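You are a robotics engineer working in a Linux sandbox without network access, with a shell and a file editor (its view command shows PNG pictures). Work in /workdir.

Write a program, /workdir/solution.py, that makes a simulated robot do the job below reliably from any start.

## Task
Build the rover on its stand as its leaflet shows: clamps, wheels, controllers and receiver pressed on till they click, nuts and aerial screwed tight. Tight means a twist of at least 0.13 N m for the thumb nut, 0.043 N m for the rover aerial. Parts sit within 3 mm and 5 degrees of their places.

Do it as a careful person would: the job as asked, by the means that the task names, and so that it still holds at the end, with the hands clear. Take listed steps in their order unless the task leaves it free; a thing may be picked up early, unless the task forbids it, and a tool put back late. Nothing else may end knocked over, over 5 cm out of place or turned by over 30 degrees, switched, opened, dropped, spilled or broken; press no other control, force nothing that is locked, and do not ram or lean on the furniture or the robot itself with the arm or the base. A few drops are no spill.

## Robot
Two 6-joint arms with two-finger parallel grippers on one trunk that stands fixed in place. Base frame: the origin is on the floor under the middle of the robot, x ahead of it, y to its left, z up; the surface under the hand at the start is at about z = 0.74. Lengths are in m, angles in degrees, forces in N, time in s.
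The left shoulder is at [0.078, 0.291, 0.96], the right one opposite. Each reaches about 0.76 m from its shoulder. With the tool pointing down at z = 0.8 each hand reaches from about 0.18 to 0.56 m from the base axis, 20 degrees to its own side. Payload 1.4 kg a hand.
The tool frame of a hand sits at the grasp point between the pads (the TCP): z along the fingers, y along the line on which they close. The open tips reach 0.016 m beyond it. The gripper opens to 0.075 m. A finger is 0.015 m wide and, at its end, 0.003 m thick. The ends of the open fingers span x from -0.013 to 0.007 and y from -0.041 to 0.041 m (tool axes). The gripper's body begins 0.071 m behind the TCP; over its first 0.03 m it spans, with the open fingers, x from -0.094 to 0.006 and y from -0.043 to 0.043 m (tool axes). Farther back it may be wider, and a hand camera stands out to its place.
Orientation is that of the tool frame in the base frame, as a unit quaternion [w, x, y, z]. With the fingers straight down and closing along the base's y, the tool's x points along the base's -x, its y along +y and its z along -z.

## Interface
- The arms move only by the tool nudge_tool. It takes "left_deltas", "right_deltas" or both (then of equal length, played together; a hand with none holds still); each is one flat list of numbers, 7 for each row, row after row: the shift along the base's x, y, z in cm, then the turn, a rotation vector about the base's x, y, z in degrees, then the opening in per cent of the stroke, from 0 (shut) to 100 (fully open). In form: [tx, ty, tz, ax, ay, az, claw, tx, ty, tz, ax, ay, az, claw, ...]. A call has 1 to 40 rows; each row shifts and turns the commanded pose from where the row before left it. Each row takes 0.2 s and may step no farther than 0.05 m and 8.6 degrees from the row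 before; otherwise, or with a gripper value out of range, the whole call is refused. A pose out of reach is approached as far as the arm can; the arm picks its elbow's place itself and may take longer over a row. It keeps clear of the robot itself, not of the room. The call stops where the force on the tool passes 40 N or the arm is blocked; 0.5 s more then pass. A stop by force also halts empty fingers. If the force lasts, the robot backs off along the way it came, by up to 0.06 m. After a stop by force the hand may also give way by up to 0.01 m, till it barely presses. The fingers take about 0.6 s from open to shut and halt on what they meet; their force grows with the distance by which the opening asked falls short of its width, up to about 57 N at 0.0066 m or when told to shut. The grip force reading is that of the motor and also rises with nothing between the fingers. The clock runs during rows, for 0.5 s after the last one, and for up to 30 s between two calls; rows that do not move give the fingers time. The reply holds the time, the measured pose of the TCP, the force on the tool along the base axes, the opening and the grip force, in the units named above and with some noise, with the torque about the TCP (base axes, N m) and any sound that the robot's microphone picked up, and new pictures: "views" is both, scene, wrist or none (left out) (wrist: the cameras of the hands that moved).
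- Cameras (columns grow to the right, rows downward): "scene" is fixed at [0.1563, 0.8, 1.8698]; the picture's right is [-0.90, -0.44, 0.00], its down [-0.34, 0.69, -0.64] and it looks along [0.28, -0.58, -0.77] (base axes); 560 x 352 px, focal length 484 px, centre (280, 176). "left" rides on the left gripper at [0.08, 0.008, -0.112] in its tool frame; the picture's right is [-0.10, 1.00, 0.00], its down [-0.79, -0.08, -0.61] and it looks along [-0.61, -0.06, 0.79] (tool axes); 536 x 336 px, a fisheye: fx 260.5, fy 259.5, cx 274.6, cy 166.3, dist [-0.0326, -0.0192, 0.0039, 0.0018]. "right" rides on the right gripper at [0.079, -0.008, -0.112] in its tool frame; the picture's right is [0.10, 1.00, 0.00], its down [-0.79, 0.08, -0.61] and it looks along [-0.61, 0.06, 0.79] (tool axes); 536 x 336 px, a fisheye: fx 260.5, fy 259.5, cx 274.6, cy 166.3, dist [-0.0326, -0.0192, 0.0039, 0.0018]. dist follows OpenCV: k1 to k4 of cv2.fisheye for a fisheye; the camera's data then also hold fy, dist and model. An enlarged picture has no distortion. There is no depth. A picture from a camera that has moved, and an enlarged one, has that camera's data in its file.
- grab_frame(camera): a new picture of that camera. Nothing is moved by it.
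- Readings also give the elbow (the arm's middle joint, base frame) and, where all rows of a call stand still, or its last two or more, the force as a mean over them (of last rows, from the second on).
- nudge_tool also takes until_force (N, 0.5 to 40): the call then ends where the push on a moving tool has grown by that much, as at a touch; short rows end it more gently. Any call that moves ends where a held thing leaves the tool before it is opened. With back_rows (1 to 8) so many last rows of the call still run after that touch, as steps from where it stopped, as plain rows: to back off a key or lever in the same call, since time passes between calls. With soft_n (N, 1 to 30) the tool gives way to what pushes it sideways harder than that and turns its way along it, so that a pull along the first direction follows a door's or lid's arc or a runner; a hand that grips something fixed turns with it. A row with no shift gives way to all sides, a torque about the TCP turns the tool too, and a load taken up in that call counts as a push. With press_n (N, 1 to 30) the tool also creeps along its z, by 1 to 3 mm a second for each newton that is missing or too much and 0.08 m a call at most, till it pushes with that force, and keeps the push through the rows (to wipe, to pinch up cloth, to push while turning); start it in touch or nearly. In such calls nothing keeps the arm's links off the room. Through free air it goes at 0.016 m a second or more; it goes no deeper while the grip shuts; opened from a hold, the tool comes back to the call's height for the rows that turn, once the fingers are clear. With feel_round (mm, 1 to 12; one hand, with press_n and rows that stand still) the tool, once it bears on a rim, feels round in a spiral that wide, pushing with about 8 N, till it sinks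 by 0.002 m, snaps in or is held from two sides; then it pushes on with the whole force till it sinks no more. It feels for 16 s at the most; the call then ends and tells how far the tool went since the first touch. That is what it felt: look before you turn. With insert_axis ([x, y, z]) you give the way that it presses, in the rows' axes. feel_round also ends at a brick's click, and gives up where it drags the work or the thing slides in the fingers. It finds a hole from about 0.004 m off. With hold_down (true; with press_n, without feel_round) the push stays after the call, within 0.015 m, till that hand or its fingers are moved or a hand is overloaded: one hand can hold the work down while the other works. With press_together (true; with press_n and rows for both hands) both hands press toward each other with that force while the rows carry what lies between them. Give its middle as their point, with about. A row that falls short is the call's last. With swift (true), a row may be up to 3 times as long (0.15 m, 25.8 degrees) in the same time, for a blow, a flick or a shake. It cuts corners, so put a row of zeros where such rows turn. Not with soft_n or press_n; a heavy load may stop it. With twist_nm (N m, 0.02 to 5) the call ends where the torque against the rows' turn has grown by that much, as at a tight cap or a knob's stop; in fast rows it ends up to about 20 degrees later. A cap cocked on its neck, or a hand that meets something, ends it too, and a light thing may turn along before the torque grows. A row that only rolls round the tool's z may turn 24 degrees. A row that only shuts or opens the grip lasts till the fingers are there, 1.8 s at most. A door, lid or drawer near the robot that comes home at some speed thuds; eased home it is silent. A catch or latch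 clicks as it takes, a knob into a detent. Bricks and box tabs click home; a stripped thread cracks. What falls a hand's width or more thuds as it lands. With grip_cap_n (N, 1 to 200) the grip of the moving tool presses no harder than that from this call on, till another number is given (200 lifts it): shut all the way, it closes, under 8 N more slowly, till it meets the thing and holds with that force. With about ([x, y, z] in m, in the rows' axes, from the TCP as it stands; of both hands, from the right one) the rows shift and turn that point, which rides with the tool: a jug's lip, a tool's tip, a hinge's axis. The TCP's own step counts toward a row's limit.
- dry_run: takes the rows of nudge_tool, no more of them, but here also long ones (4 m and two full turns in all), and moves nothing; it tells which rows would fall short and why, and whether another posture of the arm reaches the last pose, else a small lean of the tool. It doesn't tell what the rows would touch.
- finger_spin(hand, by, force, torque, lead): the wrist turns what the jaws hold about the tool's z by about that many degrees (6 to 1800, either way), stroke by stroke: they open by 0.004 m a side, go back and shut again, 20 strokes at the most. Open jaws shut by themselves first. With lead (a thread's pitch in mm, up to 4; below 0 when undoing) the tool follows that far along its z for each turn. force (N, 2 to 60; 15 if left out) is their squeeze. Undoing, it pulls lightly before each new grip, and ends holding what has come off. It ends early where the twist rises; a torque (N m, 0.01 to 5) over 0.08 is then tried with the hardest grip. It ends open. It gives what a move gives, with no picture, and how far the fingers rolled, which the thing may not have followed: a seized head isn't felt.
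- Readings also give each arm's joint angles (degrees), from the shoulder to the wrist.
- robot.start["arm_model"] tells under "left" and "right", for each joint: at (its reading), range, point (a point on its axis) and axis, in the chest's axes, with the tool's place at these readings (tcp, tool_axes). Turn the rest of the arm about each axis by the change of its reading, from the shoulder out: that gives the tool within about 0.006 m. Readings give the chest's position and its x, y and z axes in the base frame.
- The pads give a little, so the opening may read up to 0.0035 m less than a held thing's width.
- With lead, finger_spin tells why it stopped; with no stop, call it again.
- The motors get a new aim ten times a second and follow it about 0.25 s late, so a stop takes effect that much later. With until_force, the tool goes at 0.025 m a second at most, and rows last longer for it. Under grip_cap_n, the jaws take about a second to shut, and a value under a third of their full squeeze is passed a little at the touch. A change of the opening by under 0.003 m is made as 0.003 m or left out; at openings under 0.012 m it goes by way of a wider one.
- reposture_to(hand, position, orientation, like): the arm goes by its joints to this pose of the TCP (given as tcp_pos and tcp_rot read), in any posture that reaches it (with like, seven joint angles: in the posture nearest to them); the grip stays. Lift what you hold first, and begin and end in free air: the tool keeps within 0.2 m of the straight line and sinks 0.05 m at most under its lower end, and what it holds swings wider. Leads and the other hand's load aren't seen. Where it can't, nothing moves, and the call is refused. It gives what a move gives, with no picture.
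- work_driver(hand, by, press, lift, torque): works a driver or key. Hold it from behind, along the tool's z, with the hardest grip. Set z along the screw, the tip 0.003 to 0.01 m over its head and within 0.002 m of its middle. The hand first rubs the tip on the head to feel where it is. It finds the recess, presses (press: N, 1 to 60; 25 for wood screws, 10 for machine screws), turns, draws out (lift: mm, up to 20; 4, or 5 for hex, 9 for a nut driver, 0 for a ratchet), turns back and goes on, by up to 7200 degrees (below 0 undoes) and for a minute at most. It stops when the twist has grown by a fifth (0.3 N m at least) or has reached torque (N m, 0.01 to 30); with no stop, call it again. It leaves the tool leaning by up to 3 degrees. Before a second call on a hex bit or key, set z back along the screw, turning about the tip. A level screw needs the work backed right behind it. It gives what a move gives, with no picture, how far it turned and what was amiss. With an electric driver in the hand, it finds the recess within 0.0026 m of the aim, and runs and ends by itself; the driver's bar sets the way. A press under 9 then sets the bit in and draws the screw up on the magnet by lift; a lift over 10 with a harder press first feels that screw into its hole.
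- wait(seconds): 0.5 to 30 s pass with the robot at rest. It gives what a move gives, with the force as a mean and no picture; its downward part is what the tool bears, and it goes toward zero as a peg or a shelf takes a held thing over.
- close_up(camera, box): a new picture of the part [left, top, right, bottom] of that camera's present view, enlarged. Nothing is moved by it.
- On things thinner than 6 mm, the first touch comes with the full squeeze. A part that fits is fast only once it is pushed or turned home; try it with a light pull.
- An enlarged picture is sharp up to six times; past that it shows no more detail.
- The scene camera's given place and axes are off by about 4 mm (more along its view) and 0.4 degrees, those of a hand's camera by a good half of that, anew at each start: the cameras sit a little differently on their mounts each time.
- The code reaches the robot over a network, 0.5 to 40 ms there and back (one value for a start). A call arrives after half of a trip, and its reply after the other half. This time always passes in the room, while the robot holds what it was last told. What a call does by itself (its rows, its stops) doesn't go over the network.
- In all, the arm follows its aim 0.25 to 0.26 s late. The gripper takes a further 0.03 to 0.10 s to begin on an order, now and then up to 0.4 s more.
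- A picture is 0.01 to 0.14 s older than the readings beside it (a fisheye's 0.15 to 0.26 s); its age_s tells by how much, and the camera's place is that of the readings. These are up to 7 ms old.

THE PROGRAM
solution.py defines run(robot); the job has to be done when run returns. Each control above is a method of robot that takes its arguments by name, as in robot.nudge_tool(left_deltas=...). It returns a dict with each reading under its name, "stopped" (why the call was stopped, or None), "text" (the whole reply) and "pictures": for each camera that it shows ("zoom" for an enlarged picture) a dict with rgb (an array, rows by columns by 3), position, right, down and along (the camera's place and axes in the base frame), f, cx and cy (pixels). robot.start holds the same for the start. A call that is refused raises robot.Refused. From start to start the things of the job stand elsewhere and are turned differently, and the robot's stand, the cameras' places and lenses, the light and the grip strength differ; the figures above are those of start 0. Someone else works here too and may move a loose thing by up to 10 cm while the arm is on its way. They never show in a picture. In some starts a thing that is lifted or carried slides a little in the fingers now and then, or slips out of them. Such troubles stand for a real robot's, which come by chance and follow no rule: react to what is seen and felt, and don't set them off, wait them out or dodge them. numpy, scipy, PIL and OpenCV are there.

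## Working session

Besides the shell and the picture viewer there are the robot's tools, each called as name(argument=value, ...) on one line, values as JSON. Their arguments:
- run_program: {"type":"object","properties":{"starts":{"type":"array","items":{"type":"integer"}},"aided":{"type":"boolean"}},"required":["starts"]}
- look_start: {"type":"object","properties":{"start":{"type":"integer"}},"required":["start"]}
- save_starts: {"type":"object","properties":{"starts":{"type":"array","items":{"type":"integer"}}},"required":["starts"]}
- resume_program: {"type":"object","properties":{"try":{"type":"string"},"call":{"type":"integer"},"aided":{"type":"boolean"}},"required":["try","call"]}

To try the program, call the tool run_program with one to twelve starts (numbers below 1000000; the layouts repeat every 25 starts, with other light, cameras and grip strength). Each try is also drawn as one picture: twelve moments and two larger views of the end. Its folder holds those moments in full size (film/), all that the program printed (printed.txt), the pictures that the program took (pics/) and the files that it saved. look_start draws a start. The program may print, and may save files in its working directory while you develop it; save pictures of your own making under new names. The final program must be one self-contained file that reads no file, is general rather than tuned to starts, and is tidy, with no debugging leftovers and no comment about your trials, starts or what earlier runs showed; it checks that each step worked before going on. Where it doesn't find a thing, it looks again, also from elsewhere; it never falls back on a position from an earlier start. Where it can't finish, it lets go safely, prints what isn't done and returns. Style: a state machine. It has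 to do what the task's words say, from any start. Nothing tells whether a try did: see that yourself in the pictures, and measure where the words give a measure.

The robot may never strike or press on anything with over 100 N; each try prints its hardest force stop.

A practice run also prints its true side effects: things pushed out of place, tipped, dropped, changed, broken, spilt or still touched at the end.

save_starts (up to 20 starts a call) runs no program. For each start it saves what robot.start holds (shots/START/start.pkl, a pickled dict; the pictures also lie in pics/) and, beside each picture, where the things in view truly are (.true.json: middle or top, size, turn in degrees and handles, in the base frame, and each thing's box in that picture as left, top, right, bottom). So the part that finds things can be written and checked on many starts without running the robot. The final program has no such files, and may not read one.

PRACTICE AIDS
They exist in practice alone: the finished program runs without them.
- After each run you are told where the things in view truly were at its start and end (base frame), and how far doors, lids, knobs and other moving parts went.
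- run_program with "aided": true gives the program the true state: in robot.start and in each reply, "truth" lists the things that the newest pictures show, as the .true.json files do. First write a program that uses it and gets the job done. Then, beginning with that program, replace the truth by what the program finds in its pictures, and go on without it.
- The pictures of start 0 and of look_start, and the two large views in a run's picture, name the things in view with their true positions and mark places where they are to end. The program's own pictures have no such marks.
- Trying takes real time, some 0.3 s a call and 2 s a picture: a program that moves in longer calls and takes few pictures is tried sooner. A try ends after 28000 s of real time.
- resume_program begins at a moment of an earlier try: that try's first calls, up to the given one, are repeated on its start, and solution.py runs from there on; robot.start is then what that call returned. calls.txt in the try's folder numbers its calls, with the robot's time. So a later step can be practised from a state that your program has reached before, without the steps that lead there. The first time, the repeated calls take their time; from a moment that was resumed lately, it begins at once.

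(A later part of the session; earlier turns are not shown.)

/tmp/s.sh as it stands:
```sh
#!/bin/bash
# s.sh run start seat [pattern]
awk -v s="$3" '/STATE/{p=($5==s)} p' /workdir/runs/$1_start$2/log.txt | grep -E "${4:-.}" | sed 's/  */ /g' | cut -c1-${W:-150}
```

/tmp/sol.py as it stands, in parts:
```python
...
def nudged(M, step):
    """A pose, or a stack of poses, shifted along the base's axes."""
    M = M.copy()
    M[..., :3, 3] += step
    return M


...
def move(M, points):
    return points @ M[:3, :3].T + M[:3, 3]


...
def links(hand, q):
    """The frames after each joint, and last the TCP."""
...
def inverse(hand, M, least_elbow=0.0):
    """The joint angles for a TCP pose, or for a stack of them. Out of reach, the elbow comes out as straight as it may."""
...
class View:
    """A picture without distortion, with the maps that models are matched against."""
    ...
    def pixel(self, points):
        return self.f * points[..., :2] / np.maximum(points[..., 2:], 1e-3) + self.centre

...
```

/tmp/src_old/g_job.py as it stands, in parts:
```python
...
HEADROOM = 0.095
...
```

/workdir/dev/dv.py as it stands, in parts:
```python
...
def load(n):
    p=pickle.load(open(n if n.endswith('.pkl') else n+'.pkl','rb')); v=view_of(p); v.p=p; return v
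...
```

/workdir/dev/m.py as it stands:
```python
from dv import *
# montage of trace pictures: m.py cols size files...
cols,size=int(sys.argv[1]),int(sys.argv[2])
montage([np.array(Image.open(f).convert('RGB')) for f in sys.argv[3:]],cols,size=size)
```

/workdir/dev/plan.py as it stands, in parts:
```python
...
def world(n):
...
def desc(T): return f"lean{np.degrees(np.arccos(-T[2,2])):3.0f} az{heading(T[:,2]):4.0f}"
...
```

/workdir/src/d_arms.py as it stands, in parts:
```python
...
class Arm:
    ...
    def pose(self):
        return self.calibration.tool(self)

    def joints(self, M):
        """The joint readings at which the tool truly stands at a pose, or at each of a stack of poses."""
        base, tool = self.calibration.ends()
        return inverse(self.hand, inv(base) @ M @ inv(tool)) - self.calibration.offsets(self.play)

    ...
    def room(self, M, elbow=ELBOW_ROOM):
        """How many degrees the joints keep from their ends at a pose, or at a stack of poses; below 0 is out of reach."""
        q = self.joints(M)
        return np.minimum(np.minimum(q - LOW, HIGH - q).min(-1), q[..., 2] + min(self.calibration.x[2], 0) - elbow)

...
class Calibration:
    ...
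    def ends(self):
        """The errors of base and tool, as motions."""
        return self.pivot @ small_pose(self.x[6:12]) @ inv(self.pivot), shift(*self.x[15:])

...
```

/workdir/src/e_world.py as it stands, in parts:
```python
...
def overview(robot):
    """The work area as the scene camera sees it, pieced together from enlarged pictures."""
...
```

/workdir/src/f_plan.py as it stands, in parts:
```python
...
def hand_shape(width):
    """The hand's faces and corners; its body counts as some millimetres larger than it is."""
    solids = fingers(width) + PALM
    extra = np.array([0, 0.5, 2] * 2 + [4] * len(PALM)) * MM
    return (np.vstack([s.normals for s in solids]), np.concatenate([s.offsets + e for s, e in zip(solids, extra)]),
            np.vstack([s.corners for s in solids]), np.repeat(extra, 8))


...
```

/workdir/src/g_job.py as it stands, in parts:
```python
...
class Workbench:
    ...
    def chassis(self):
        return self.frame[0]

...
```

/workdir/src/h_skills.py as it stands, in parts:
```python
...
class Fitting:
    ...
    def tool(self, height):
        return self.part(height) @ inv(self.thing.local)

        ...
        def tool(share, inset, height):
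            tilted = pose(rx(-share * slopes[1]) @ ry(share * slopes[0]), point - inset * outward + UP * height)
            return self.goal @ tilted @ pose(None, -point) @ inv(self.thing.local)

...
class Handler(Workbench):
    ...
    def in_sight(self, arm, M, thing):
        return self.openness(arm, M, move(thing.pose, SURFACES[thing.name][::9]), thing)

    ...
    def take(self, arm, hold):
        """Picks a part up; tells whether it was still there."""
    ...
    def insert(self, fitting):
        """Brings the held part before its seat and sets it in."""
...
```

```bash
cd /workdir/dev; cat > /tmp/q.py <<'E'
import sys; sys.path.insert(0,'/workdir/dev')
from plan import *
np.set_printoptions(precision=1,suppress=True,linewidth=170)
def ck(run,s,call,state='*'):
    f=sorted(glob.glob(f'/workdir/runs/{run}_start{s}/ck/{call:04d}_{state}.pkl'))[-1]; return pickle.load(open(f,'rb'))
E
cat > /tmp/t.py <<'E'
exec(open('/tmp/q.py').read())
w=ck('028',60,277,'inspect'); a=w.arms[0]; c=w.carry
M=nudged(c.take.tool,-0.09*c.take.tool[:3,2]); M[2, 3] += max(0, TABLE + HEADROOM - move(M, hand_shape(STROKE)[2])[:, 2].min())
print('from',a.q,'to',a.joints(M),M[:3,3]*1000,desc(M),'take',a.joints(c.take.tool),desc(c.take.tool), a.calibration.x[:6])
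for call in (279,281,283):
    w=ck('028',60,call,'recover'); a=w.arms[0]; print(call,a.q,a.pose[:3,3]*1000,desc(a.pose),inverse(a.hand,a.aim),a.force,[l[:3,3]*1000 for l in links(a.hand,a.q)[2:]])
E
python /tmp/t.py; sed -n 275,286p ../runs/028_start60/calls.txt | cut -c1-200; grep -n "" ../runs/028_start60/printed.txt | head -20 | cut -c1-200
```

```text
from [  0.6 -49.8 109.2  85.4  90.3   0.1] to [ 63.9  31.7 109.2  58.9 115.7 -46.3] [280.5 123.2 851.7] lean 35 az  67 take [ 56.6  41.4 121.2  33.7 118.5 -53.9] lean 35 az  67 [-0.2  0.9 -1.4  4.8 -0.1  1.6]
279 [ 62.7  29.2 108.7  60.9 115.4 -45.4] [284.6 127.8 865.5] lean 34 az  67 [ 62.6  29.2 108.8  60.7 115.5 -45.5] [ 1.3  0.  -0.2] [array([ 128.2,  167.8, 1190.5]), array([ 224. ,  -17.7, 1048.9]), array([213.1,   3.5, 978.8]), array([213.1,   3.5, 978.8]), array([267.8, 114. , 859.8])]
281 [ 63.3  29.5 108.5  60.9 115.4 -45.7] [283.  125.3 864.8] lean 34 az  67 [ 63.2  29.6 108.5  60.9 115.3 -45.7] [0.4 0.1 2.2] [array([ 127.4,  166. , 1189.8]), array([ 221.1,  -20.3, 1047.9]), array([210.3,   1.1, 977.8]), array([210.3,   1.1, 977.8]), array([266.3, 111.2, 859. ])]
283 [ 63.4  29.5 108.6  60.8 115.4 -45.9] [282.5 124.6 864.4] lean 34 az  67 [ 63.4  29.4 108.7  60.6 115.3 -45.9] [ 0.4 -0.9 -0.3] [array([ 127.2,  165.9, 1189.8]), array([ 220.4,  -20.4, 1047.5]), array([209.7,   1.1, 977.5]), array([209.7,   1.1, 977.5]), array([266. , 111. , 858.6])]
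275 469.4 s nudge_tool
276 471.6 s nudge_tool
277 471.6 s close_up
278 481.8 s nudge_tool
279 488.2 s nudge_tool
280 493.4 s reposture_to
281 494.4 s nudge_tool
282 499.4 s reposture_to
283 500.3 s nudge_tool
284 504.8 s reposture_to
285 505.8 s nudge_tool
286 511.0 s reposture_to
1:Setback: the left arm stopped in row 29 (left hand): the arm was blocked (arm near the robot's body); the commanded pose is now the measured one
2:Setback: the left arm fell short
3:Setback: the left arm fell short
4:Setback: the left arm fell short
5:Setback: the left arm fell short
6:Setback: the left arm fell short
7:Setback: the left arm fell short
8:Setback: the left arm fell short
9:Setback: the left arm fell short
10:Setback: the left arm fell short
11:Setback: the left arm fell short
12:Setback: the left arm fell short
13:Setback: the left arm fell short
14:Setback: the left arm fell short
15:Setback: the left arm fell short
16:Setback: the left arm fell short
17:Setback: the left arm fell short
18:Setback: the left arm fell short
19:Setback: the left arm fell short
20:Setback: the left arm fell short
```

```bash
cd /workdir; W=230 /tmp/s.sh 028 53 4 'STATE|ROUTE|TROUBLE|dragged|!|TEXT' | sed -n 28,48p; W=230 /tmp/s.sh 028 54 4 'STATE|ROUTE|TROUBLE|dragged|!|TEXT' | grep -B6 -m2 TROUBLE
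```

```text
[285 589s] STATE inspect 4 clamp
[286 599s] TROUBLE the right arm fell short
[286 599s] STATE recover 4 clamp
[289 603s] STATE plan 4 clamp
[289 603s] ROUTE right 8.9 2.03 [342.65 -38.85 746.98]
[289 603s] STATE inspect 4 clamp
[290 608s] TROUBLE the right arm fell short
[290 608s] STATE recover 4 clamp
[290 608s] STATE plan 4 clamp
[290 608s] ROUTE right 8.9 2.03 [342.65 -38.85 746.98]
[290 608s] STATE inspect 4 clamp
[292 613s] TROUBLE the right arm fell short
[292 613s] STATE recover 4 clamp
[292 613s] STATE plan 4 clamp
[292 613s] ROUTE right 8.9 2.03 [342.65 -38.85 746.98]
[292 613s] STATE inspect 4 clamp
[294 619s] TROUBLE the right arm fell short
[294 619s] STATE recover 4 clamp
[294 619s] STATE plan 4 clamp
[294 619s] ROUTE right 8.9 2.03 [342.65 -38.85 746.98]
[294 619s] STATE inspect 4 clamp
[374 853s] STATE take 4 clamp
[389 885s] STATE stage 4 clamp
[398 897s] STATE plan 4 clamp
[398 897s] ROUTE right 8.9 1.8 [ 478.96 -173.22 746.6 ]
[398 897s] STATE inspect 4 clamp
[399 903s] ! nudge_tool stopped: stopped in row 6 (right hand): the force on the tool passed its limit at 40 N (the readings are from after the stop); the commanded pose is now the measured one
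[399 903s] TROUBLE the right arm stopped in row 6 (right hand): the force on the tool passed its limit at 40 N (the readings are from after the stop); the commanded pose is now the measured one
```

```bash
cd /workdir/dev; cat > /tmp/t.py <<'E'
exec(open('/tmp/q.py').read())
for call in (286,290,292):
    w=ck('028',53,call,'recover'); a=w.arms[1]; c=w.carry
    M=nudged(c.take.tool,-0.09*c.take.tool[:3,2]); M[2, 3] += max(0, TABLE + HEADROOM - move(M, hand_shape(STROKE)[2])[:, 2].min())
    print(call,a.q,a.pose[:3,3]*1000,desc(a.pose),a.joints(M),a.force,[l[:3,3]*1000 for l in links(a.hand,a.q)[2:]], 'target',[l[:3,3]*1000 for l in links(a.hand,a.joints(M))[2:]])
# all checkpoints: least wrist radius seen without trouble
import collections
rows=[]
for f in sorted(glob.glob('/workdir/runs/028_start*/ck/*.pkl')):
    w=pickle.load(open(f,'rb'))
    for a in w.arms:
        L=links(a.hand,a.q); rows.append((min(np.hypot(*L[3][:2,3]),np.hypot(*L[4][:2,3]))*1000,f[14:],a.hand,L[3][:3,3]*1000,L[4][:3,3]*1000))
rows.sort(key=lambda r:r[0])
seen=set()
for r in rows:
    k=(r[1][:12],round(r[0]/4))
    if k not in seen and len(seen)<22: seen.add(k); print(r)
E
python /tmp/t.py; W=200 /tmp/s.sh 028 54 4 | awk '/^\[374/,/^\[402/'
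```

```text
286 [ 71.4  39.7  90.7  58.7 121.  -64.2] [270.5   2.4 859.8] lean 33 az -35 [ 72.9  42.   89.7  58.9 122.5 -67.1] [-0.1 -2.5 -0.3] [array([ 120.2, -121.2, 1163.1]), array([ 192.1,   92.5, 1050. ]), array([188.3,  81.4, 977. ]), array([188.3,  81.4, 977. ]), array([289.2,   7.2, 859.9])] target [array([ 118. , -111.9, 1156.1]), array([ 183.6,  100.9, 1037.7]), array([179.5,  87.8, 965. ]), array([179.5,  87.8, 965. ]), array([285.9,  14.6, 852.2])]
290 [ 72.7  40.   88.8  61.9 122.1 -65.7] [266.6   7.3 869.1] lean 34 az -35 [ 72.9  42.   89.7  58.9 122.5 -67.1] [-0.1 -0.6 -0.1] [array([ 116.4, -118.9, 1162.2]), array([ 184.4,   99.3, 1055.5]), array([180.3,  86.2, 982.8]), array([180.3,  86.2, 982.8]), array([284.9,  11.8, 869.1])] target [array([ 118. , -111.9, 1156.1]), array([ 183.6,  100.9, 1037.7]), array([179.5,  87.8, 965. ]), array([179.5,  87.8, 965. ]), array([285.9,  14.6, 852.2])]
292 [ 72.7  40.   88.8  61.9 122.1 -65.7] [266.4   7.4 869.1] lean 34 az -35 [ 72.9  42.   89.7  58.9 122.5 -67.1] [ 0.5 -1.3  0.7] [array([ 116.4, -118.9, 1162.2]), array([ 184.4,   99.3, 1055.5]), array([180.3,  86.2, 982.8]), array([180.3,  86.2, 982.8]), array([284.9,  11.8, 869.1])] target [array([ 118. , -111.9, 1156.1]), array([ 183.6,  100.9, 1037.7]), array([179.5,  87.8, 965. ]), array([179.5,  87.8, 965. ]), array([285.9,  14.6, 852.2])]
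(np.float64(199.11394441604924), '028_start53/ck/0302_inspect.pkl', 'right', array([ 182.9,   99.6, 1056.2]), array([179.1,  87.1, 983.3]))
(np.float64(205.17581202167148), '028_start53/ck/0286_recover.pkl', 'right', array([ 192.1,   92.5, 1050. ]), array([188.3,  81.4, 977. ]))
(np.float64(207.59641306123487), '028_start60/ck/0311_inspect.pkl', 'left', array([ 218.5,  -26.4, 1049.4]), array([207.6,  -3.9, 979.8]))
(np.float64(210.010452952618), '028_start60/ck/0295_inspect.pkl', 'left', array([ 221. ,  -22.9, 1047.1]), array([210. ,  -0.9, 977.3]))
(np.float64(213.27675359228817), '028_start57/ck/0318_check.pkl', 'left', array([212. ,  23.6, 868.7]), array([246.9, -40. , 853.8]))
(np.float64(217.81707344015982), '028_start58/ck/1803_plan.pkl', 'left', array([ 193.9,   99.2, 1042. ]), array([224.9,  52.7, 993.4]))
(np.float64(218.52780222017537), '028_start50/ck/0366_drag.pkl', 'left', array([ 217. ,  -56. , 1039.1]), array([213.3, -47.6, 965.7]))
(np.float64(219.71636579655802), '028_start60/ck/0344_check.pkl', 'left', array([218.3,  24.7, 877.3]), array([254.4, -38.2, 862.3]))
(np.float64(226.74516665809273), '028_start54/ck/0522_check.pkl', 'right', array([226.6,   6.9, 877.8]), array([259.3,  67.1, 849.7]))
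(np.float64(227.7424549418895), '028_start53/ck/0363_check.pkl', 'right', array([227.4, -12.4, 855.7]), array([264.1,  50.6, 842.9]))
(np.float64(228.84250965315488), '028_start50/ck/0354_drag.pkl', 'left', array([ 226.6,  -81.2, 1035.4]), array([219.4, -64.9, 963.5]))
(np.float64(236.08592320500566), '028_start50/ck/0378_drag.pkl', 'left', array([ 234. ,  -55.1, 1038.8]), array([231. , -49. , 965.1]))
(np.float64(243.9526551121465), '028_start55/ck/0386_check.pkl', 'left', array([243.4, -16.4, 882.2]), array([279. , -77.8, 861.3]))
(np.float64(246.04779060401506), '028_start61/ck/0410_check.pkl', 'left', array([235.5, -71.3, 879.5]), array([ 265.6, -135. ,  857.1]))
(np.float64(252.25400509086083), '028_start52/ck/0556_plan.pkl', 'right', array([ 252. ,  -12.2, 1039.8]), array([282.6,  33.7, 990.5]))
(np.float64(255.87829012107127), '028_start61/ck/0299_drag.pkl', 'left', array([ 232.9,  105.9, 1036.7]), array([241. ,  96.9, 963.7]))
(np.float64(258.5936256766568), '028_start54/ck/0324_drag.pkl', 'right', array([ 258.6,    2.3, 1041.9]), array([259.7,   4. , 968. ]))
(np.float64(258.7564943453591), '028_start56/ck/0074_plan.pkl', 'right', array([ 248.1,  -73.4, 1096. ]), array([ 264.3,  -53.9, 1026.4]))
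(np.float64(258.84631175227275), '028_start58/ck/0483_plan.pkl', 'right', array([ 262.2,  -17.6, 1040.1]), array([257.8, -23.8, 966.5]))
(np.float64(264.7761973258034), '028_start54/ck/1508_plan.pkl', 'left', array([ 269.7,   34.5, 1062.9]), array([260.8,  45.8, 990.3]))
(np.float64(265.8742276122907), '028_start50/ck/0390_drag.pkl', 'left', array([ 260.1,  -79.5, 1040.1]), array([256. , -71.8, 966.7]))
(np.float64(267.5331552573148), '028_start50/ck/0842_fit.pkl', 'right', array([ 256.8,   74.9, 1037.9]), array([273.6, 106.9, 973.3]))
[374 853s] see wheel found 0.0 sure 0.0 surprise 0.0 moved [0. 0. 0. 0. 0. 0.]
[374 853s] see nut found 0.87 sure 0.79 surprise 1.3 moved [ 0.17 0.01 0.11 -1.64 -2.16 -2.53]
[374 853s] see clamp found 0.78 sure 0.71 surprise 11.4 moved [ 0.32 -1.03 0.14 -0.85 -0.08 -1.79]
[374 853s] see clamp found 0.73 sure 0.59 surprise 10.9 moved [ 0.78 -3.03 -0.09 0.21 -0.2 -0.9 ]
[374 853s] STATE plan 4 clamp
[374 853s] ROUTE right 8.9 staged 4.4 [ 559.04 -124.22 746.31]
[374 853s] STATE take 4 clamp
[378 874s] see clamp found 0.9 sure 0.77 surprise 4.4 moved [ 0.11 -0.47 -0.14 0.37 -0.1 -1.96]
[385 881s] grip 8.2 for 8.9 [ 0.16 0.26 0.39 -0.79 0.37 -0.71]
[389 885s] see clamp found 0.97 sure 0.76 surprise 8.5 moved [ 1. -1.49 0.63 -0.19 -1.22 0.13]
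[389 885s] see clamp found 0.97 sure 0.76 surprise 2.8 moved [ 0.95 -1.57 0.65 -0.17 -1.23 -0.01]
[389 885s] STATE stage 4 clamp
[393 890s] see clamp found 0.98 sure 0.68 surprise 7.8 moved [ 1.58 -0.88 0.38 0.23 -0.8 -0.02]
[393 890s] see clamp found 0.95 sure 0.66 surprise 0.1 moved [ 0.57 0.3 -0.24 -0.34 0.38 0.02]
[398 897s] STATE plan 4 clamp
[398 897s] ROUTE right 8.9 1.8 [ 478.96 -173.22 746.6 ]
[398 897s] STATE inspect 4 clamp
[399 903s] ! nudge_tool stopped: stopped in row 6 (right hand): the force on the tool passed its limit at 40 N (the readings are from after the stop); the commanded pose is now the measured one
[399 903s] TROUBLE the right arm stopped in row 6 (right hand): the force on the tool passed its limit at 40 N (the readings are from after the stop); the commanded pose is now the measured one
[399 903s] STATE finish 4 clamp
[399 903s] SKIPPED 4 clamp
[399 903s] STATE choose 4 clamp
```

```bash
cd /workdir; ls runs/028_start60/ runs/028_start60/film; python dev/m.py 2 700 runs/028_start60/film/*0[4-5]*.png 2>&1 | tail -1
```

```text
runs/028_start60/:
calls.txt
ck
film
film.png
log.txt
overview.pkl
pics
printed.txt
solution.py
tr

runs/028_start60/film:
00_0s.png
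01_80s.png
02_151s.png
03_249s.png
04_390s.png
05_605s.png
06_977s.png
07_1205s.png
08_1485s.png
09_1828s.png
10_2257s.png
11_2677s.png
```

```bash
cd /workdir/dev; cat > /tmp/t.py <<'E'
exec(open('/tmp/q.py').read())
w=ck('028',54,398,'inspect'); a=w.arms[1]; c=w.carry
M=nudged(c.take.tool,-0.09*c.take.tool[:3,2]); M[2, 3] += max(0, TABLE + HEADROOM - move(M, hand_shape(STROKE)[2])[:, 2].min())
print(a.q,a.pose[:3,3]*1000,desc(a.pose),a.force,'to',a.joints(M),M[:3,3]*1000,desc(M), w.in_sight(a,M,w.chosen), a.room(M),w.arms[0].q)
w=ck('028',54,399,'finish'); a=w.arms[1]
print(a.q,a.pose[:3,3]*1000,desc(a.pose),a.force,[l[:3,3]*1000 for l in links(a.hand,a.q)[2:]])
for t in w.things: print(t.name,t.pose[:3,3]*1000,t.spread, end='; ')
E
python /tmp/t.py; echo; grep -n -A1 "limit at 40" ../runs/028_start54/log.txt | grep -v TROUBLE | cut -c1-110 | head -20; grep "STATE" ../runs/028_start54/log.txt | awk '$1>="[399"' | sed -n 1,3p; grep -B3 "limit at 40" ../runs/028_start54/log.txt | grep -E "STATE|limit" | grep -v TROUBLE| cut -c1-100 | tail -32
```

```text
[ 7.5 73.7 33.3 75.6 74.7 43. ] [ 543.7 -189.5  796.4] lean 19 az 120 [-15.7  -1.   -2.5] to [ 53.1  30.4 108.4  38.  126.4 -88.6] [ 407.8 -118.6  851.4] lean 35 az -40 1.0 21.863632218418395 [  2.  -49.3 109.4  84.9  91.1   1.5]
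[11.3 71.8 29.3 67.5 79.1 33. ] [ 584.5 -170.6  815.8] lean 14 az  73 [10.5  2.7  0.4] [array([ 325.5, -246.9, 1042.5]), array([ 572.6, -197.6, 1054.2]), array([ 587. , -194.7,  981.6]), array([ 587. , -194.7,  981.6]), array([ 571.4, -141.9,  819.3])]
chassis [563.6   6.7 772.5] 8.0; rack [ 507.5 -303.3  739.8] 2.0; wheel [ 506.9 -329.6  771.8] 8.0; wheel [ 508.7 -276.8  773.4] 2.0; rack [516.6 302.5 740. ] 8.0; wheel [517.5 276.9 772.5] 8.0; wheel [515.1 328.8 772. ] 8.0; battery [635.5 144.8 738.7] 2.0; deck [ 599.3 -408.1  739.4] 2.0; holder [487.3 446.2 740. ] 8.0; aerial [487.4 446.1 742.7] 8.0; clamp [733.1 410.2 746.1] 2.0; receiver [388.6 152.9 741.9] 2.0; motor [501.3  41.9 782.5] 2.0; motor [625.8 -28.5 782.5] 2.0; motor [501.6 -28.9 782.5] 2.0; motor [625.5  42.3 782.5] 2.0; nut [ 577.3 -539.4  737.5] 2.0; nut [368.8 332.  739.9] 8.0; controller [ 385.1 -379.7  740. ] 8.0; controller [ 672.5 -198.5  740.2] 2.0; clamp [ 479.  -173.2  746.6] 4.0; 
119:[125 242s]    ! nudge_tool stopped: stopped in row 1 (right hand): the force on the tool passed its limit 
120-[129 244s]   see motor found 0.88 sure 0.79 surprise 2.4 moved [ 1.48  0.62  0.56 -0.56 -0.13  0.27]
--
126:[131 248s]    ! nudge_tool stopped: stopped in row 6 (right hand): the force on the tool passed its limit 
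128-[131 248s] STATE recover 1 motor
129:[134 252s]    ! nudge_tool stopped: stopped in row 4 (right hand): the force on the tool passed its limit 
131-[134 252s] STATE recover 1 motor
--
402:[399 903s]    ! nudge_tool stopped: stopped in row 6 (right hand): the force on the tool passed its limit 
404-[399 903s] STATE finish 4 clamp
--
410:[401 907s]    ! nudge_tool stopped: stopped in row 3 (right hand): the force on the tool passed its limit 
412-[401 907s] STATE recover 5 clamp
413:[404 910s]    ! nudge_tool stopped: stopped in row 6 (right hand): the force on the tool passed its limit 
415-[404 910s] STATE recover 5 clamp
416:[407 913s]    ! nudge_tool stopped: stopped in row 4 (right hand): the force on the tool passed its limit 
418-[407 913s] STATE recover 5 clamp
419:[410 916s]    ! nudge_tool stopped: stopped in row 6 (right hand): the force on the tool passed its limit 
421-[410 916s] STATE recover 5 clamp
422:[413 920s]    ! nudge_tool stopped: stopped in row 6 (right hand): the force on the tool passed its limit 
[57 117s] STATE tidy None None
[57 117s] STATE choose None None
[57 117s] STATE plan 0 motor
[123 236s] STATE fit 1 motor
[125 242s]    ! nudge_tool stopped: stopped in row 1 (right hand): the force on the tool passed its 
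[129 244s] STATE recover 1 motor
[131 248s]    ! nudge_tool stopped: stopped in row 6 (right hand): the force on the tool passed its 
[131 248s] STATE recover 1 motor
[134 252s]    ! nudge_tool stopped: stopped in row 4 (right hand): the force on the tool passed its 
[398 897s] STATE plan 4 clamp
[398 897s] STATE inspect 4 clamp
[399 903s]    ! nudge_tool stopped: stopped in row 6 (right hand): the force on the tool passed its 
[399 903s] STATE plan 5 clamp
[399 903s] STATE inspect 5 clamp
[401 907s]    ! nudge_tool stopped: stopped in row 3 (right hand): the force on the tool passed its 
[401 907s] STATE recover 5 clamp
[404 910s]    ! nudge_tool stopped: stopped in row 6 (right hand): the force on the tool passed its 
[404 910s] STATE recover 5 clamp
[407 913s]    ! nudge_tool stopped: stopped in row 4 (right hand): the force on the tool passed its 
[407 913s] STATE recover 5 clamp
[410 916s]    ! nudge_tool stopped: stopped in row 6 (right hand): the force on the tool passed its 
[410 916s] STATE recover 5 clamp
[413 920s]    ! nudge_tool stopped: stopped in row 6 (right hand): the force on the tool passed its 
[413 920s] STATE recover 5 clamp
[416 923s]    ! nudge_tool stopped: stopped in row 5 (right hand): the force on the tool passed its 
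[416 923s] STATE recover 5 clamp
[419 926s]    ! nudge_tool stopped: stopped in row 7 (right hand): the force on the tool passed its 
[419 926s] STATE recover 5 clamp
[422 930s]    ! nudge_tool stopped: stopped in row 6 (right hand): the force on the tool passed its 
[422 930s] STATE recover 5 clamp
[425 933s]    ! nudge_tool stopped: stopped in row 6 (right hand): the force on the tool passed its 
[425 933s] STATE recover 5 clamp
[428 936s]    ! nudge_tool stopped: stopped in row 5 (right hand): the force on the tool passed its 
```

View /tmp/a.png

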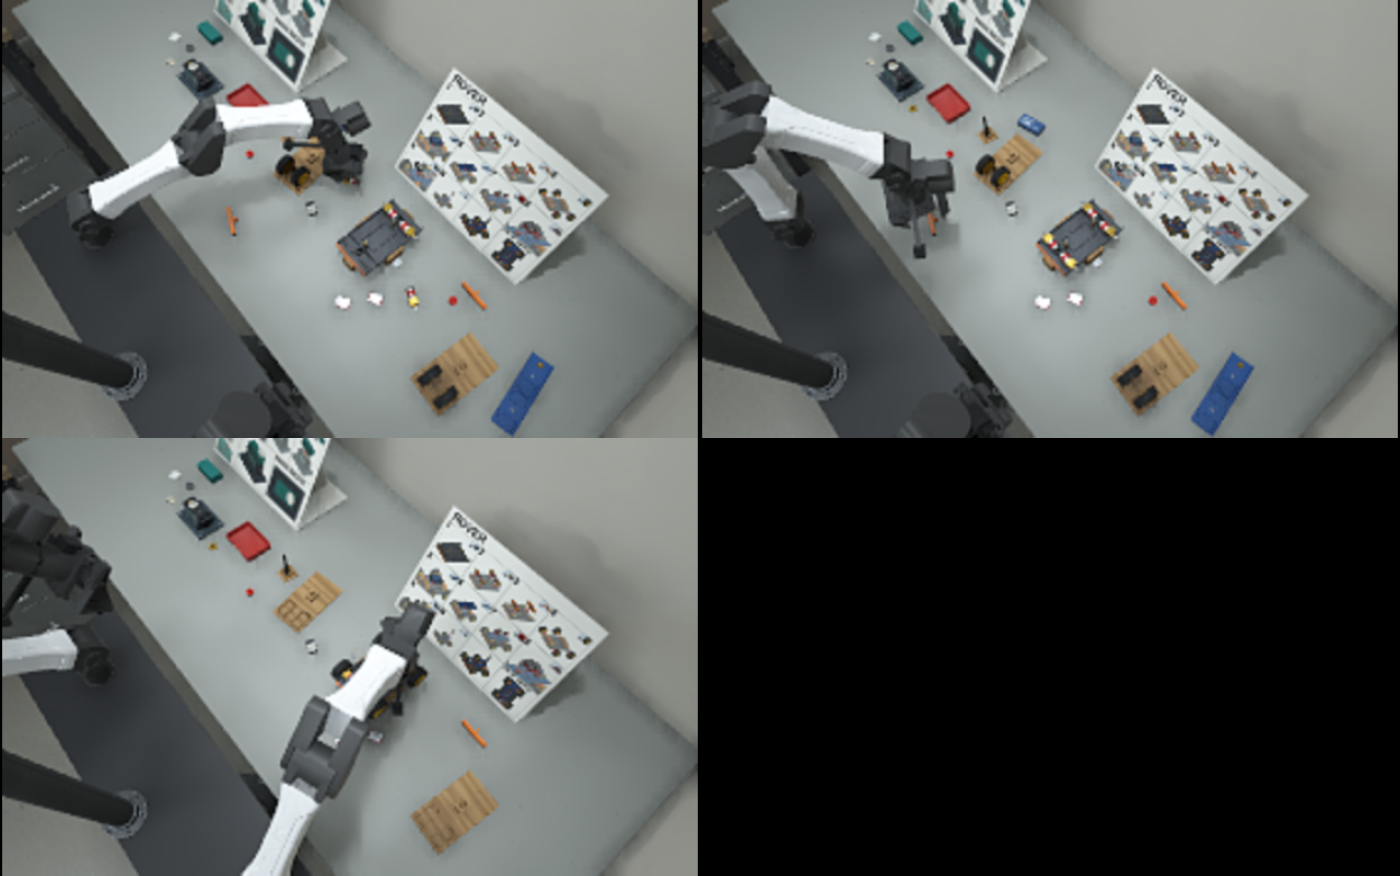

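```bash
cd /workdir; for s in 50 51 52 53 54 55 56 57 58 59 60 61; do grep -E "STATE|TROUBLE" runs/028_start$s/log.txt | grep -B1 TROUBLE | grep -v "^--" | paste - - | awk -v s=$s '{k=$4" "$5" "$6; t=""; for(i=10;i<=NF&&i<26;i++) if($i!~/^[0-9]+$/) t=t" "$i; if(k t!=last) printf "%s %s %s |%s\n",s,$1,k,substr(t,1,95); last=k t}'; done | head -70
```

```text
50 [483 fit 6 wheel | the wheel sits badly in the fingers
50 [906 take 12 nut | the fingers missed the nut
50 [1140 fit 13 nut | the nut does not go into its seat
50 [1787 fit 15 controller | the controller does not go into its seat
51 [864 take 11 deck | the right arm stopped in row (right hand): the arm was blocked; the commanded pose
51 [874 take 11 deck | the fingers missed the deck
51 [903 inspect 11 deck | the right arm stopped in row (right hand): the arm was blocked; the commanded pose
51 [921 inspect 11 deck | the right arm stopped in row (right hand): the arm was blocked (forearm on something
51 [937 inspect 11 deck | the right arm stopped in row (right hand): the arm was blocked; the commanded pose
51 [960 inspect 11 deck | the right arm stopped in row (right hand): the arm was blocked (forearm on something
52 [517 fit 6 wheel | the wheel sits badly in the fingers
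53 [285 inspect 4 clamp | the right arm fell short
53 [715 fit 13 nut | the nut does not go into its seat
53 [1060 fit 16 receiver | the receiver does not go into its seat
54 [100 fit 1 motor | the motor sits badly in the fingers
54 [129 recover 1 motor | the right arm stopped in row (right hand): the force on the tool passed its
54 [398 inspect 4 clamp | the right arm stopped in row (right hand): the force on the tool passed its
54 [399 inspect 5 clamp | the right arm stopped in row (right hand): the force on the tool passed its
54 [401 recover 5 clamp | the right arm stopped in row (right hand): the force on the tool passed its
54 [1037 fit 13 nut | the nut does not go into its seat
54 [1316 fit 16 receiver | the receiver does not go into its seat
55 [1049 fit 16 receiver | the receiver does not go into its seat
56 [438 fit 5 clamp | the clamp does not go into its seat
56 [1870 fit 13 nut | the seat of the nut cannot be seen
56 [2467 fit 14 controller | the seat of the controller cannot be seen
56 [2717 fit 15 controller | the seat of the controller cannot be seen
56 [2979 fit 16 receiver | the seat of the receiver cannot be seen
57 [978 take 17 aerial | the fingers missed the aerial
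58 [456 take 4 clamp | the fingers missed the clamp
58 [1074 fit 13 nut | the nut does not go into its seat
58 [1332 drag 15 controller | the controller is out of reach
58 [1363 fit 16 receiver | the receiver does not go into its seat
60 [277 inspect 4 clamp | the left arm stopped in row (left hand): the arm was blocked (arm near the
60 [279 inspect 4 clamp | the left arm fell short
60 [657 fit 12 nut | the nut does not go into its seat
60 [948 fit 13 nut | the nut does not go into its seat
61 [98 fit 0 motor | the motor sits badly in the fingers
61 [102 recover 0 motor | the right arm stopped in row (right hand): the force on the tool passed its
61 [670 fit 12 nut | the nut does not go into its seat
61 [1022 fit 14 controller | the controller does not go into its seat
61 [1272 fit 16 receiver | the receiver does not go into its seat
```

```bash
cd /workdir; W=210 /tmp/s.sh 028 51 11 'STATE|ROUTE|TROUBLE|dragged|grip|aim|see deck' | head -40
```

```text
[848 1563s] STATE plan 11 deck
[848 1563s] ROUTE right 52.0 staged 2.56 [ 589.72 -519.02 740.71]
[848 1563s] STATE inspect 11 deck
[851 1571s] see deck found 0.81 sure 0.81 surprise 3.1 moved [-0.25 -0.2 -0.36 -0.67 -0.02 -3.42]
[851 1571s] STATE plan 11 deck
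[851 1571s] STATE drag 11 deck
[853 1578s] see deck found 0.76 sure 0.67 surprise 3.0 moved [-0.58 0.18 0.03 0.26 1.36 -1.32]
[858 1584s] dragged 0.0 [ 0.12 0.38 -0.29 0.74 2.02 -1.96] [-28.98 7.76 0. ]
[860 1587s] STATE search 11 deck
[862 1590s] STATE plan 11 deck
[862 1590s] ROUTE right 52.0 staged 2.99 [ 562.74 -510.98 739.06]
[862 1590s] STATE inspect 11 deck
[864 1595s] see deck found 0.78 sure 0.72 surprise 2.8 moved [-0.46 0.33 -0.17 1.04 1.36 -1.58]
[864 1595s] see deck found 0.71 sure 0.6 surprise 2.3 moved [-1.27 0.78 -0.25 0.18 -0.12 -0.26]
[864 1595s] STATE plan 11 deck
[864 1595s] ROUTE right 52.0 staged 3.42 [ 563.78 -509.62 738.42]
[864 1595s] STATE take 11 deck
[865 1603s] TROUBLE the right arm stopped in row 18 (right hand): the arm was blocked; the commanded pose is now the measured one
[865 1603s] STATE recover 11 deck
[868 1607s] STATE plan 11 deck
[868 1607s] ROUTE right 52.0 staged 4.29 [ 563.78 -509.62 738.42]
[868 1607s] STATE take 11 deck
[869 1610s] TROUBLE the right arm stopped in row 3 (right hand): the arm was blocked; the commanded pose is now the measured one
[869 1610s] STATE recover 11 deck
[869 1610s] STATE plan 11 deck
[869 1610s] ROUTE right 52.0 staged 4.37 [ 563.78 -509.62 738.42]
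[869 1610s] STATE take 11 deck
[871 1615s] TROUBLE the right arm stopped in row 4 (right hand): the arm was blocked; the commanded pose is now the measured one
[871 1615s] STATE recover 11 deck
[874 1618s] STATE plan 11 deck
[874 1618s] ROUTE right 52.0 staged 4.4 [ 563.78 -509.62 738.42]
[874 1618s] STATE take 11 deck
[878 1630s] see deck found 0.82 sure 0.75 surprise 7.3 moved [-0.19 0.16 -0.17 -1.7 -5.06 -2.23]
[888 1642s] grip 0.8 for 52.0 [ 3.82 2.6 0.28 1.71 37.86 8.7 ]
[888 1642s] TROUBLE the fingers missed the deck
[888 1642s] STATE recover 11 deck
[890 1646s] STATE plan 11 deck
[890 1646s] STATE drag 11 deck
[892 1650s] see deck found 0.78 sure 0.72 surprise 3.6 moved [-0.43 0.26 1.3 4.84 2.56 -1.77]
[892 1650s] see deck found 0.71 sure 0.59 surprise 1.9 moved [-1.18 0.64 -0.25 0.18 -0.05 -0.21]
```

```bash
cd /workdir; ls runs/028_start51/film; ls runs/028_start51/tr | awk -F_ '$1+0>=850 && $1+0<=900' | grep jpg | tr '\n' ' '; python dev/m.py 2 700 runs/028_start51/film/00*.png runs/028_start51/film/09*.png runs/028_start51/film/1[01]*.png
```

```text
00_0s.png
01_68s.png
02_127s.png
03_188s.png
04_270s.png
05_427s.png
06_597s.png
07_930s.png
08_1094s.png
09_1280s.png
10_1584s.png
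11_1804s.png
0851_deck.jpg 0853_deck.jpg 0862_round.jpg 0864_deck.jpg 0864x_deck.jpg 0878_deck.jpg 0892_deck.jpg 0892x_deck.jpg 0894_deck.jpg 
```

View /tmp/a.png

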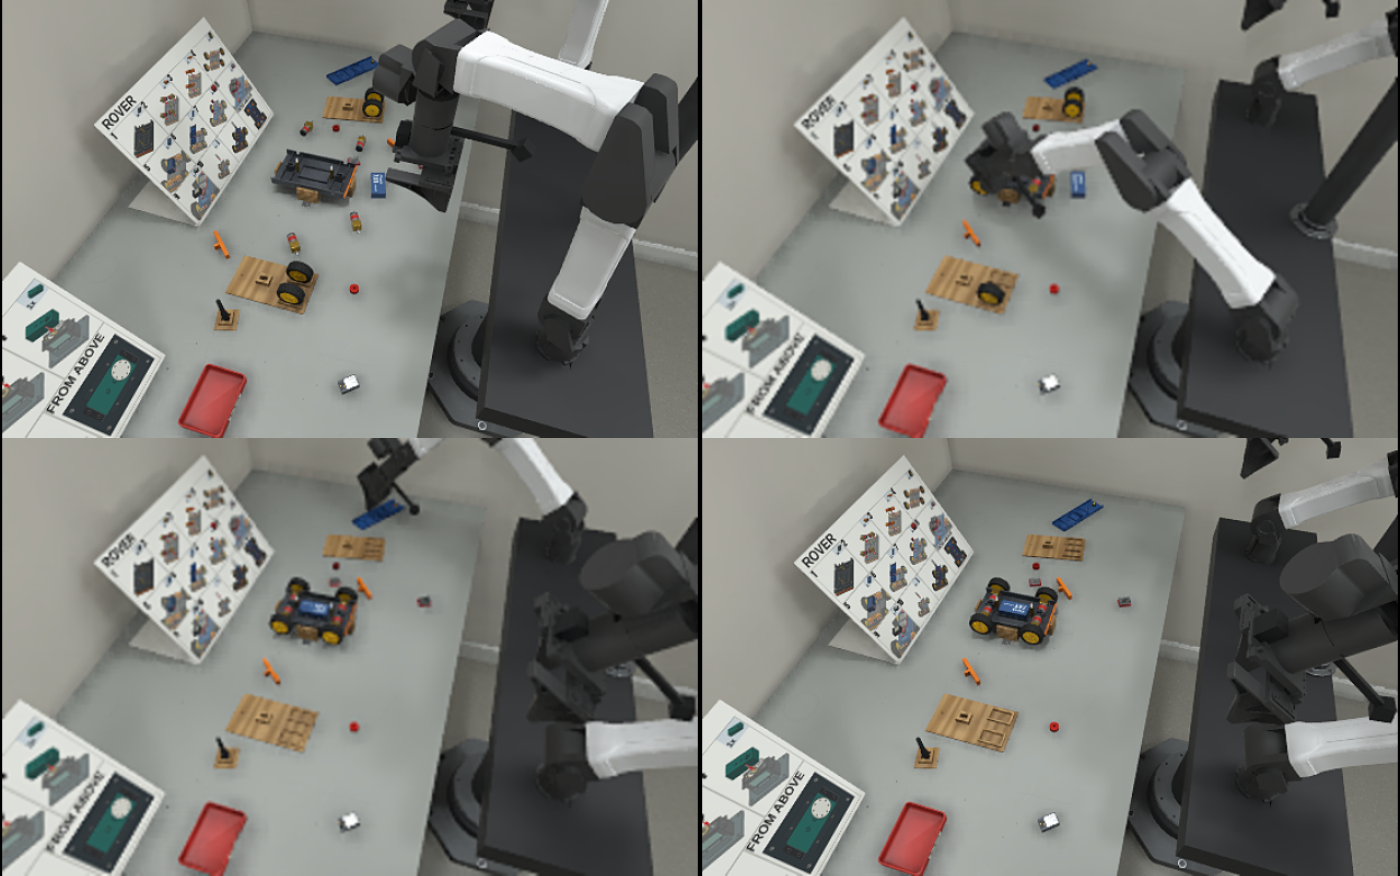

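```bash
cd /workdir/dev; cat > /tmp/t.py <<'E'
exec(open('/tmp/q.py').read())
for f in sorted(glob.glob('/workdir/runs/028_start51/ck/*recover.pkl')):
    w=pickle.load(open(f,'rb')); a=w.arms[1]; L=[a.calibration.ends()[0]@l for l in links(a.hand,a.q+a.calibration.x[:6])]
    print(f[-16:],a.q,a.pose[:3,3]*1000,desc(a.pose),'hand miny',move(a.pose,hand_shape(0.075)[2])[:,1].min()*1000,[l[:3,3]*1000 for l in L[2:5]])
print(w.chassis.pose[:3,3])
ims=[]
for s in range(50,62):
    rgb,ff,c,P=pickle.load(open(f'/workdir/runs/028_start{s}/overview.pkl','rb'))
    w=world(s); ch=w.chassis.pose[:3,3]
    v=View(rgb,ff,c,P)
    xs=np.arange(1.1,0.1,-0.003); ys=np.arange(0.75,-1.05,-0.003)
    X,Y=np.meshgrid(xs,ys,indexing='ij'); pts=np.stack([X-0.56+ch[0],Y+ch[1],0*X+TABLE],-1).reshape(-1,3)
    uv=v.pixel(move(inv(P),pts)).reshape(*X.shape,2).astype(np.float32)
    im=cv2.remap(np.ascontiguousarray(rgb.astype(np.uint8)),uv[...,0],uv[...,1],cv2.INTER_LINEAR)
    for y in (-0.5,-0.6,-0.7,0.5): j=int((0.75-y)/0.003); im[::3,j]=(255,0,0)
    cv2.putText(im,f'{s} {ch[0]:.3f} {ch[1]:.3f}',(5,20),0,0.6,(255,255,0),2); ims.append(im)
Image.fromarray(np.vstack([np.hstack(ims[i:i+3]) for i in range(0,12,3)])).save('/tmp/a.png')
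E
RUN=028 python /tmp/t.py
```

```text
0865_recover.pkl [-31.8  72.2  22.9  84.   76.3  82. ] [ 553.  -514.9  853.3] lean 14 az  60 hand miny -657.2895742704308 [array([ 300.3, -456.1, 1037.4]), array([ 512.1, -587.9, 1074.7]), array([ 511.7, -587.8, 1000.7])]
0869_recover.pkl [-32.2  64.9  31.9  80.5  72.1  80.7] [ 552.7 -506.6  883.7] lean 18 az  54 hand miny -656.2979949173898 [array([ 289. , -451.1, 1068.7]), array([ 500.7, -585. , 1098.6]), array([ 502.3, -586.1, 1024.6])]
0871_recover.pkl [-32.   67.   32.2  78.3  84.3  83.1] [ 541.6 -536.4  847.8] lean  7 az  46 hand miny -655.3881998179048 [array([ 292.8, -452.5, 1059.9]), array([ 505.8, -586.1, 1079.2]), array([ 507.2, -587.1, 1005.3])]
0888_recover.pkl [-28.2  71.9  38.8  70.4  68.8 -89.4] [ 526.2 -534.3  765.6] lean 22 az  68 hand miny -666.9349705872352 [array([ 308.5, -441.2, 1038.7]), array([ 528.8, -559.9, 1007.5]), array([ 526.2, -558.5,  933.6])]
0904_recover.pkl [-32.3  59.   45.9  64.6  71.7  59.6] [ 553.5 -511.7  871.3] lean 21 az  32 hand miny -650.7666560806653 [array([ 278.1, -444.7, 1092.7]), array([ 490.9, -579.9, 1087. ]), array([ 501. , -586.3, 1014. ])]
0906_recover.pkl [-32.4  60.9  41.2  70.3  61.3  93. ] [ 581.2 -497.3  898.4] lean 30 az  47 hand miny -657.4558082019734 [array([ 281.5, -447.4, 1085.1]), array([ 494.1, -582.9, 1091.8]), array([ 501. , -587.4, 1018.2])]
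0921_recover.pkl [-34.1  50.2  62.9  57.7  70.7  61.3] [ 523.2 -507.6  869.8] lean 21 az  35 hand miny -650.591579879368 [array([ 254.5, -438. , 1125.8]), array([ 460.2, -577.9, 1084.2]), array([ 468.7, -583.8, 1011. ])]
0923_recover.pkl [-34.2  52.1  58.3  66.2  61.6  91.6] [ 542.1 -492.1  893.7] lean 29 az  52 hand miny -654.4550957099979 [array([ 258.8, -441.4, 1119. ]), array([ 465.7, -582.6, 1089.2]), array([ 467.9, -584.3, 1015.2])]
0938_recover.pkl [-32.4  60.6  41.8  70.9  61.4  93.3] [ 577.9 -496.5  897.2] lean 30 az  48 hand miny -657.3573033899079 [array([ 280.9, -447. , 1086.4]), array([ 493.6, -582.6, 1091.7]), array([ 499.5, -586.4, 1018. ])]
0940_recover.pkl [-32.4  60.5  43.4  68.2  61.3  93.3] [ 581.5 -498.5  892.6] lean 30 az  46 hand miny -657.7429484102264 [array([ 280.7, -446.9, 1086.8]), array([ 493.5, -582.5, 1085.5]), array([ 500.7, -587.2, 1012. ])]
[ 0.6 -0.   0.8]
```

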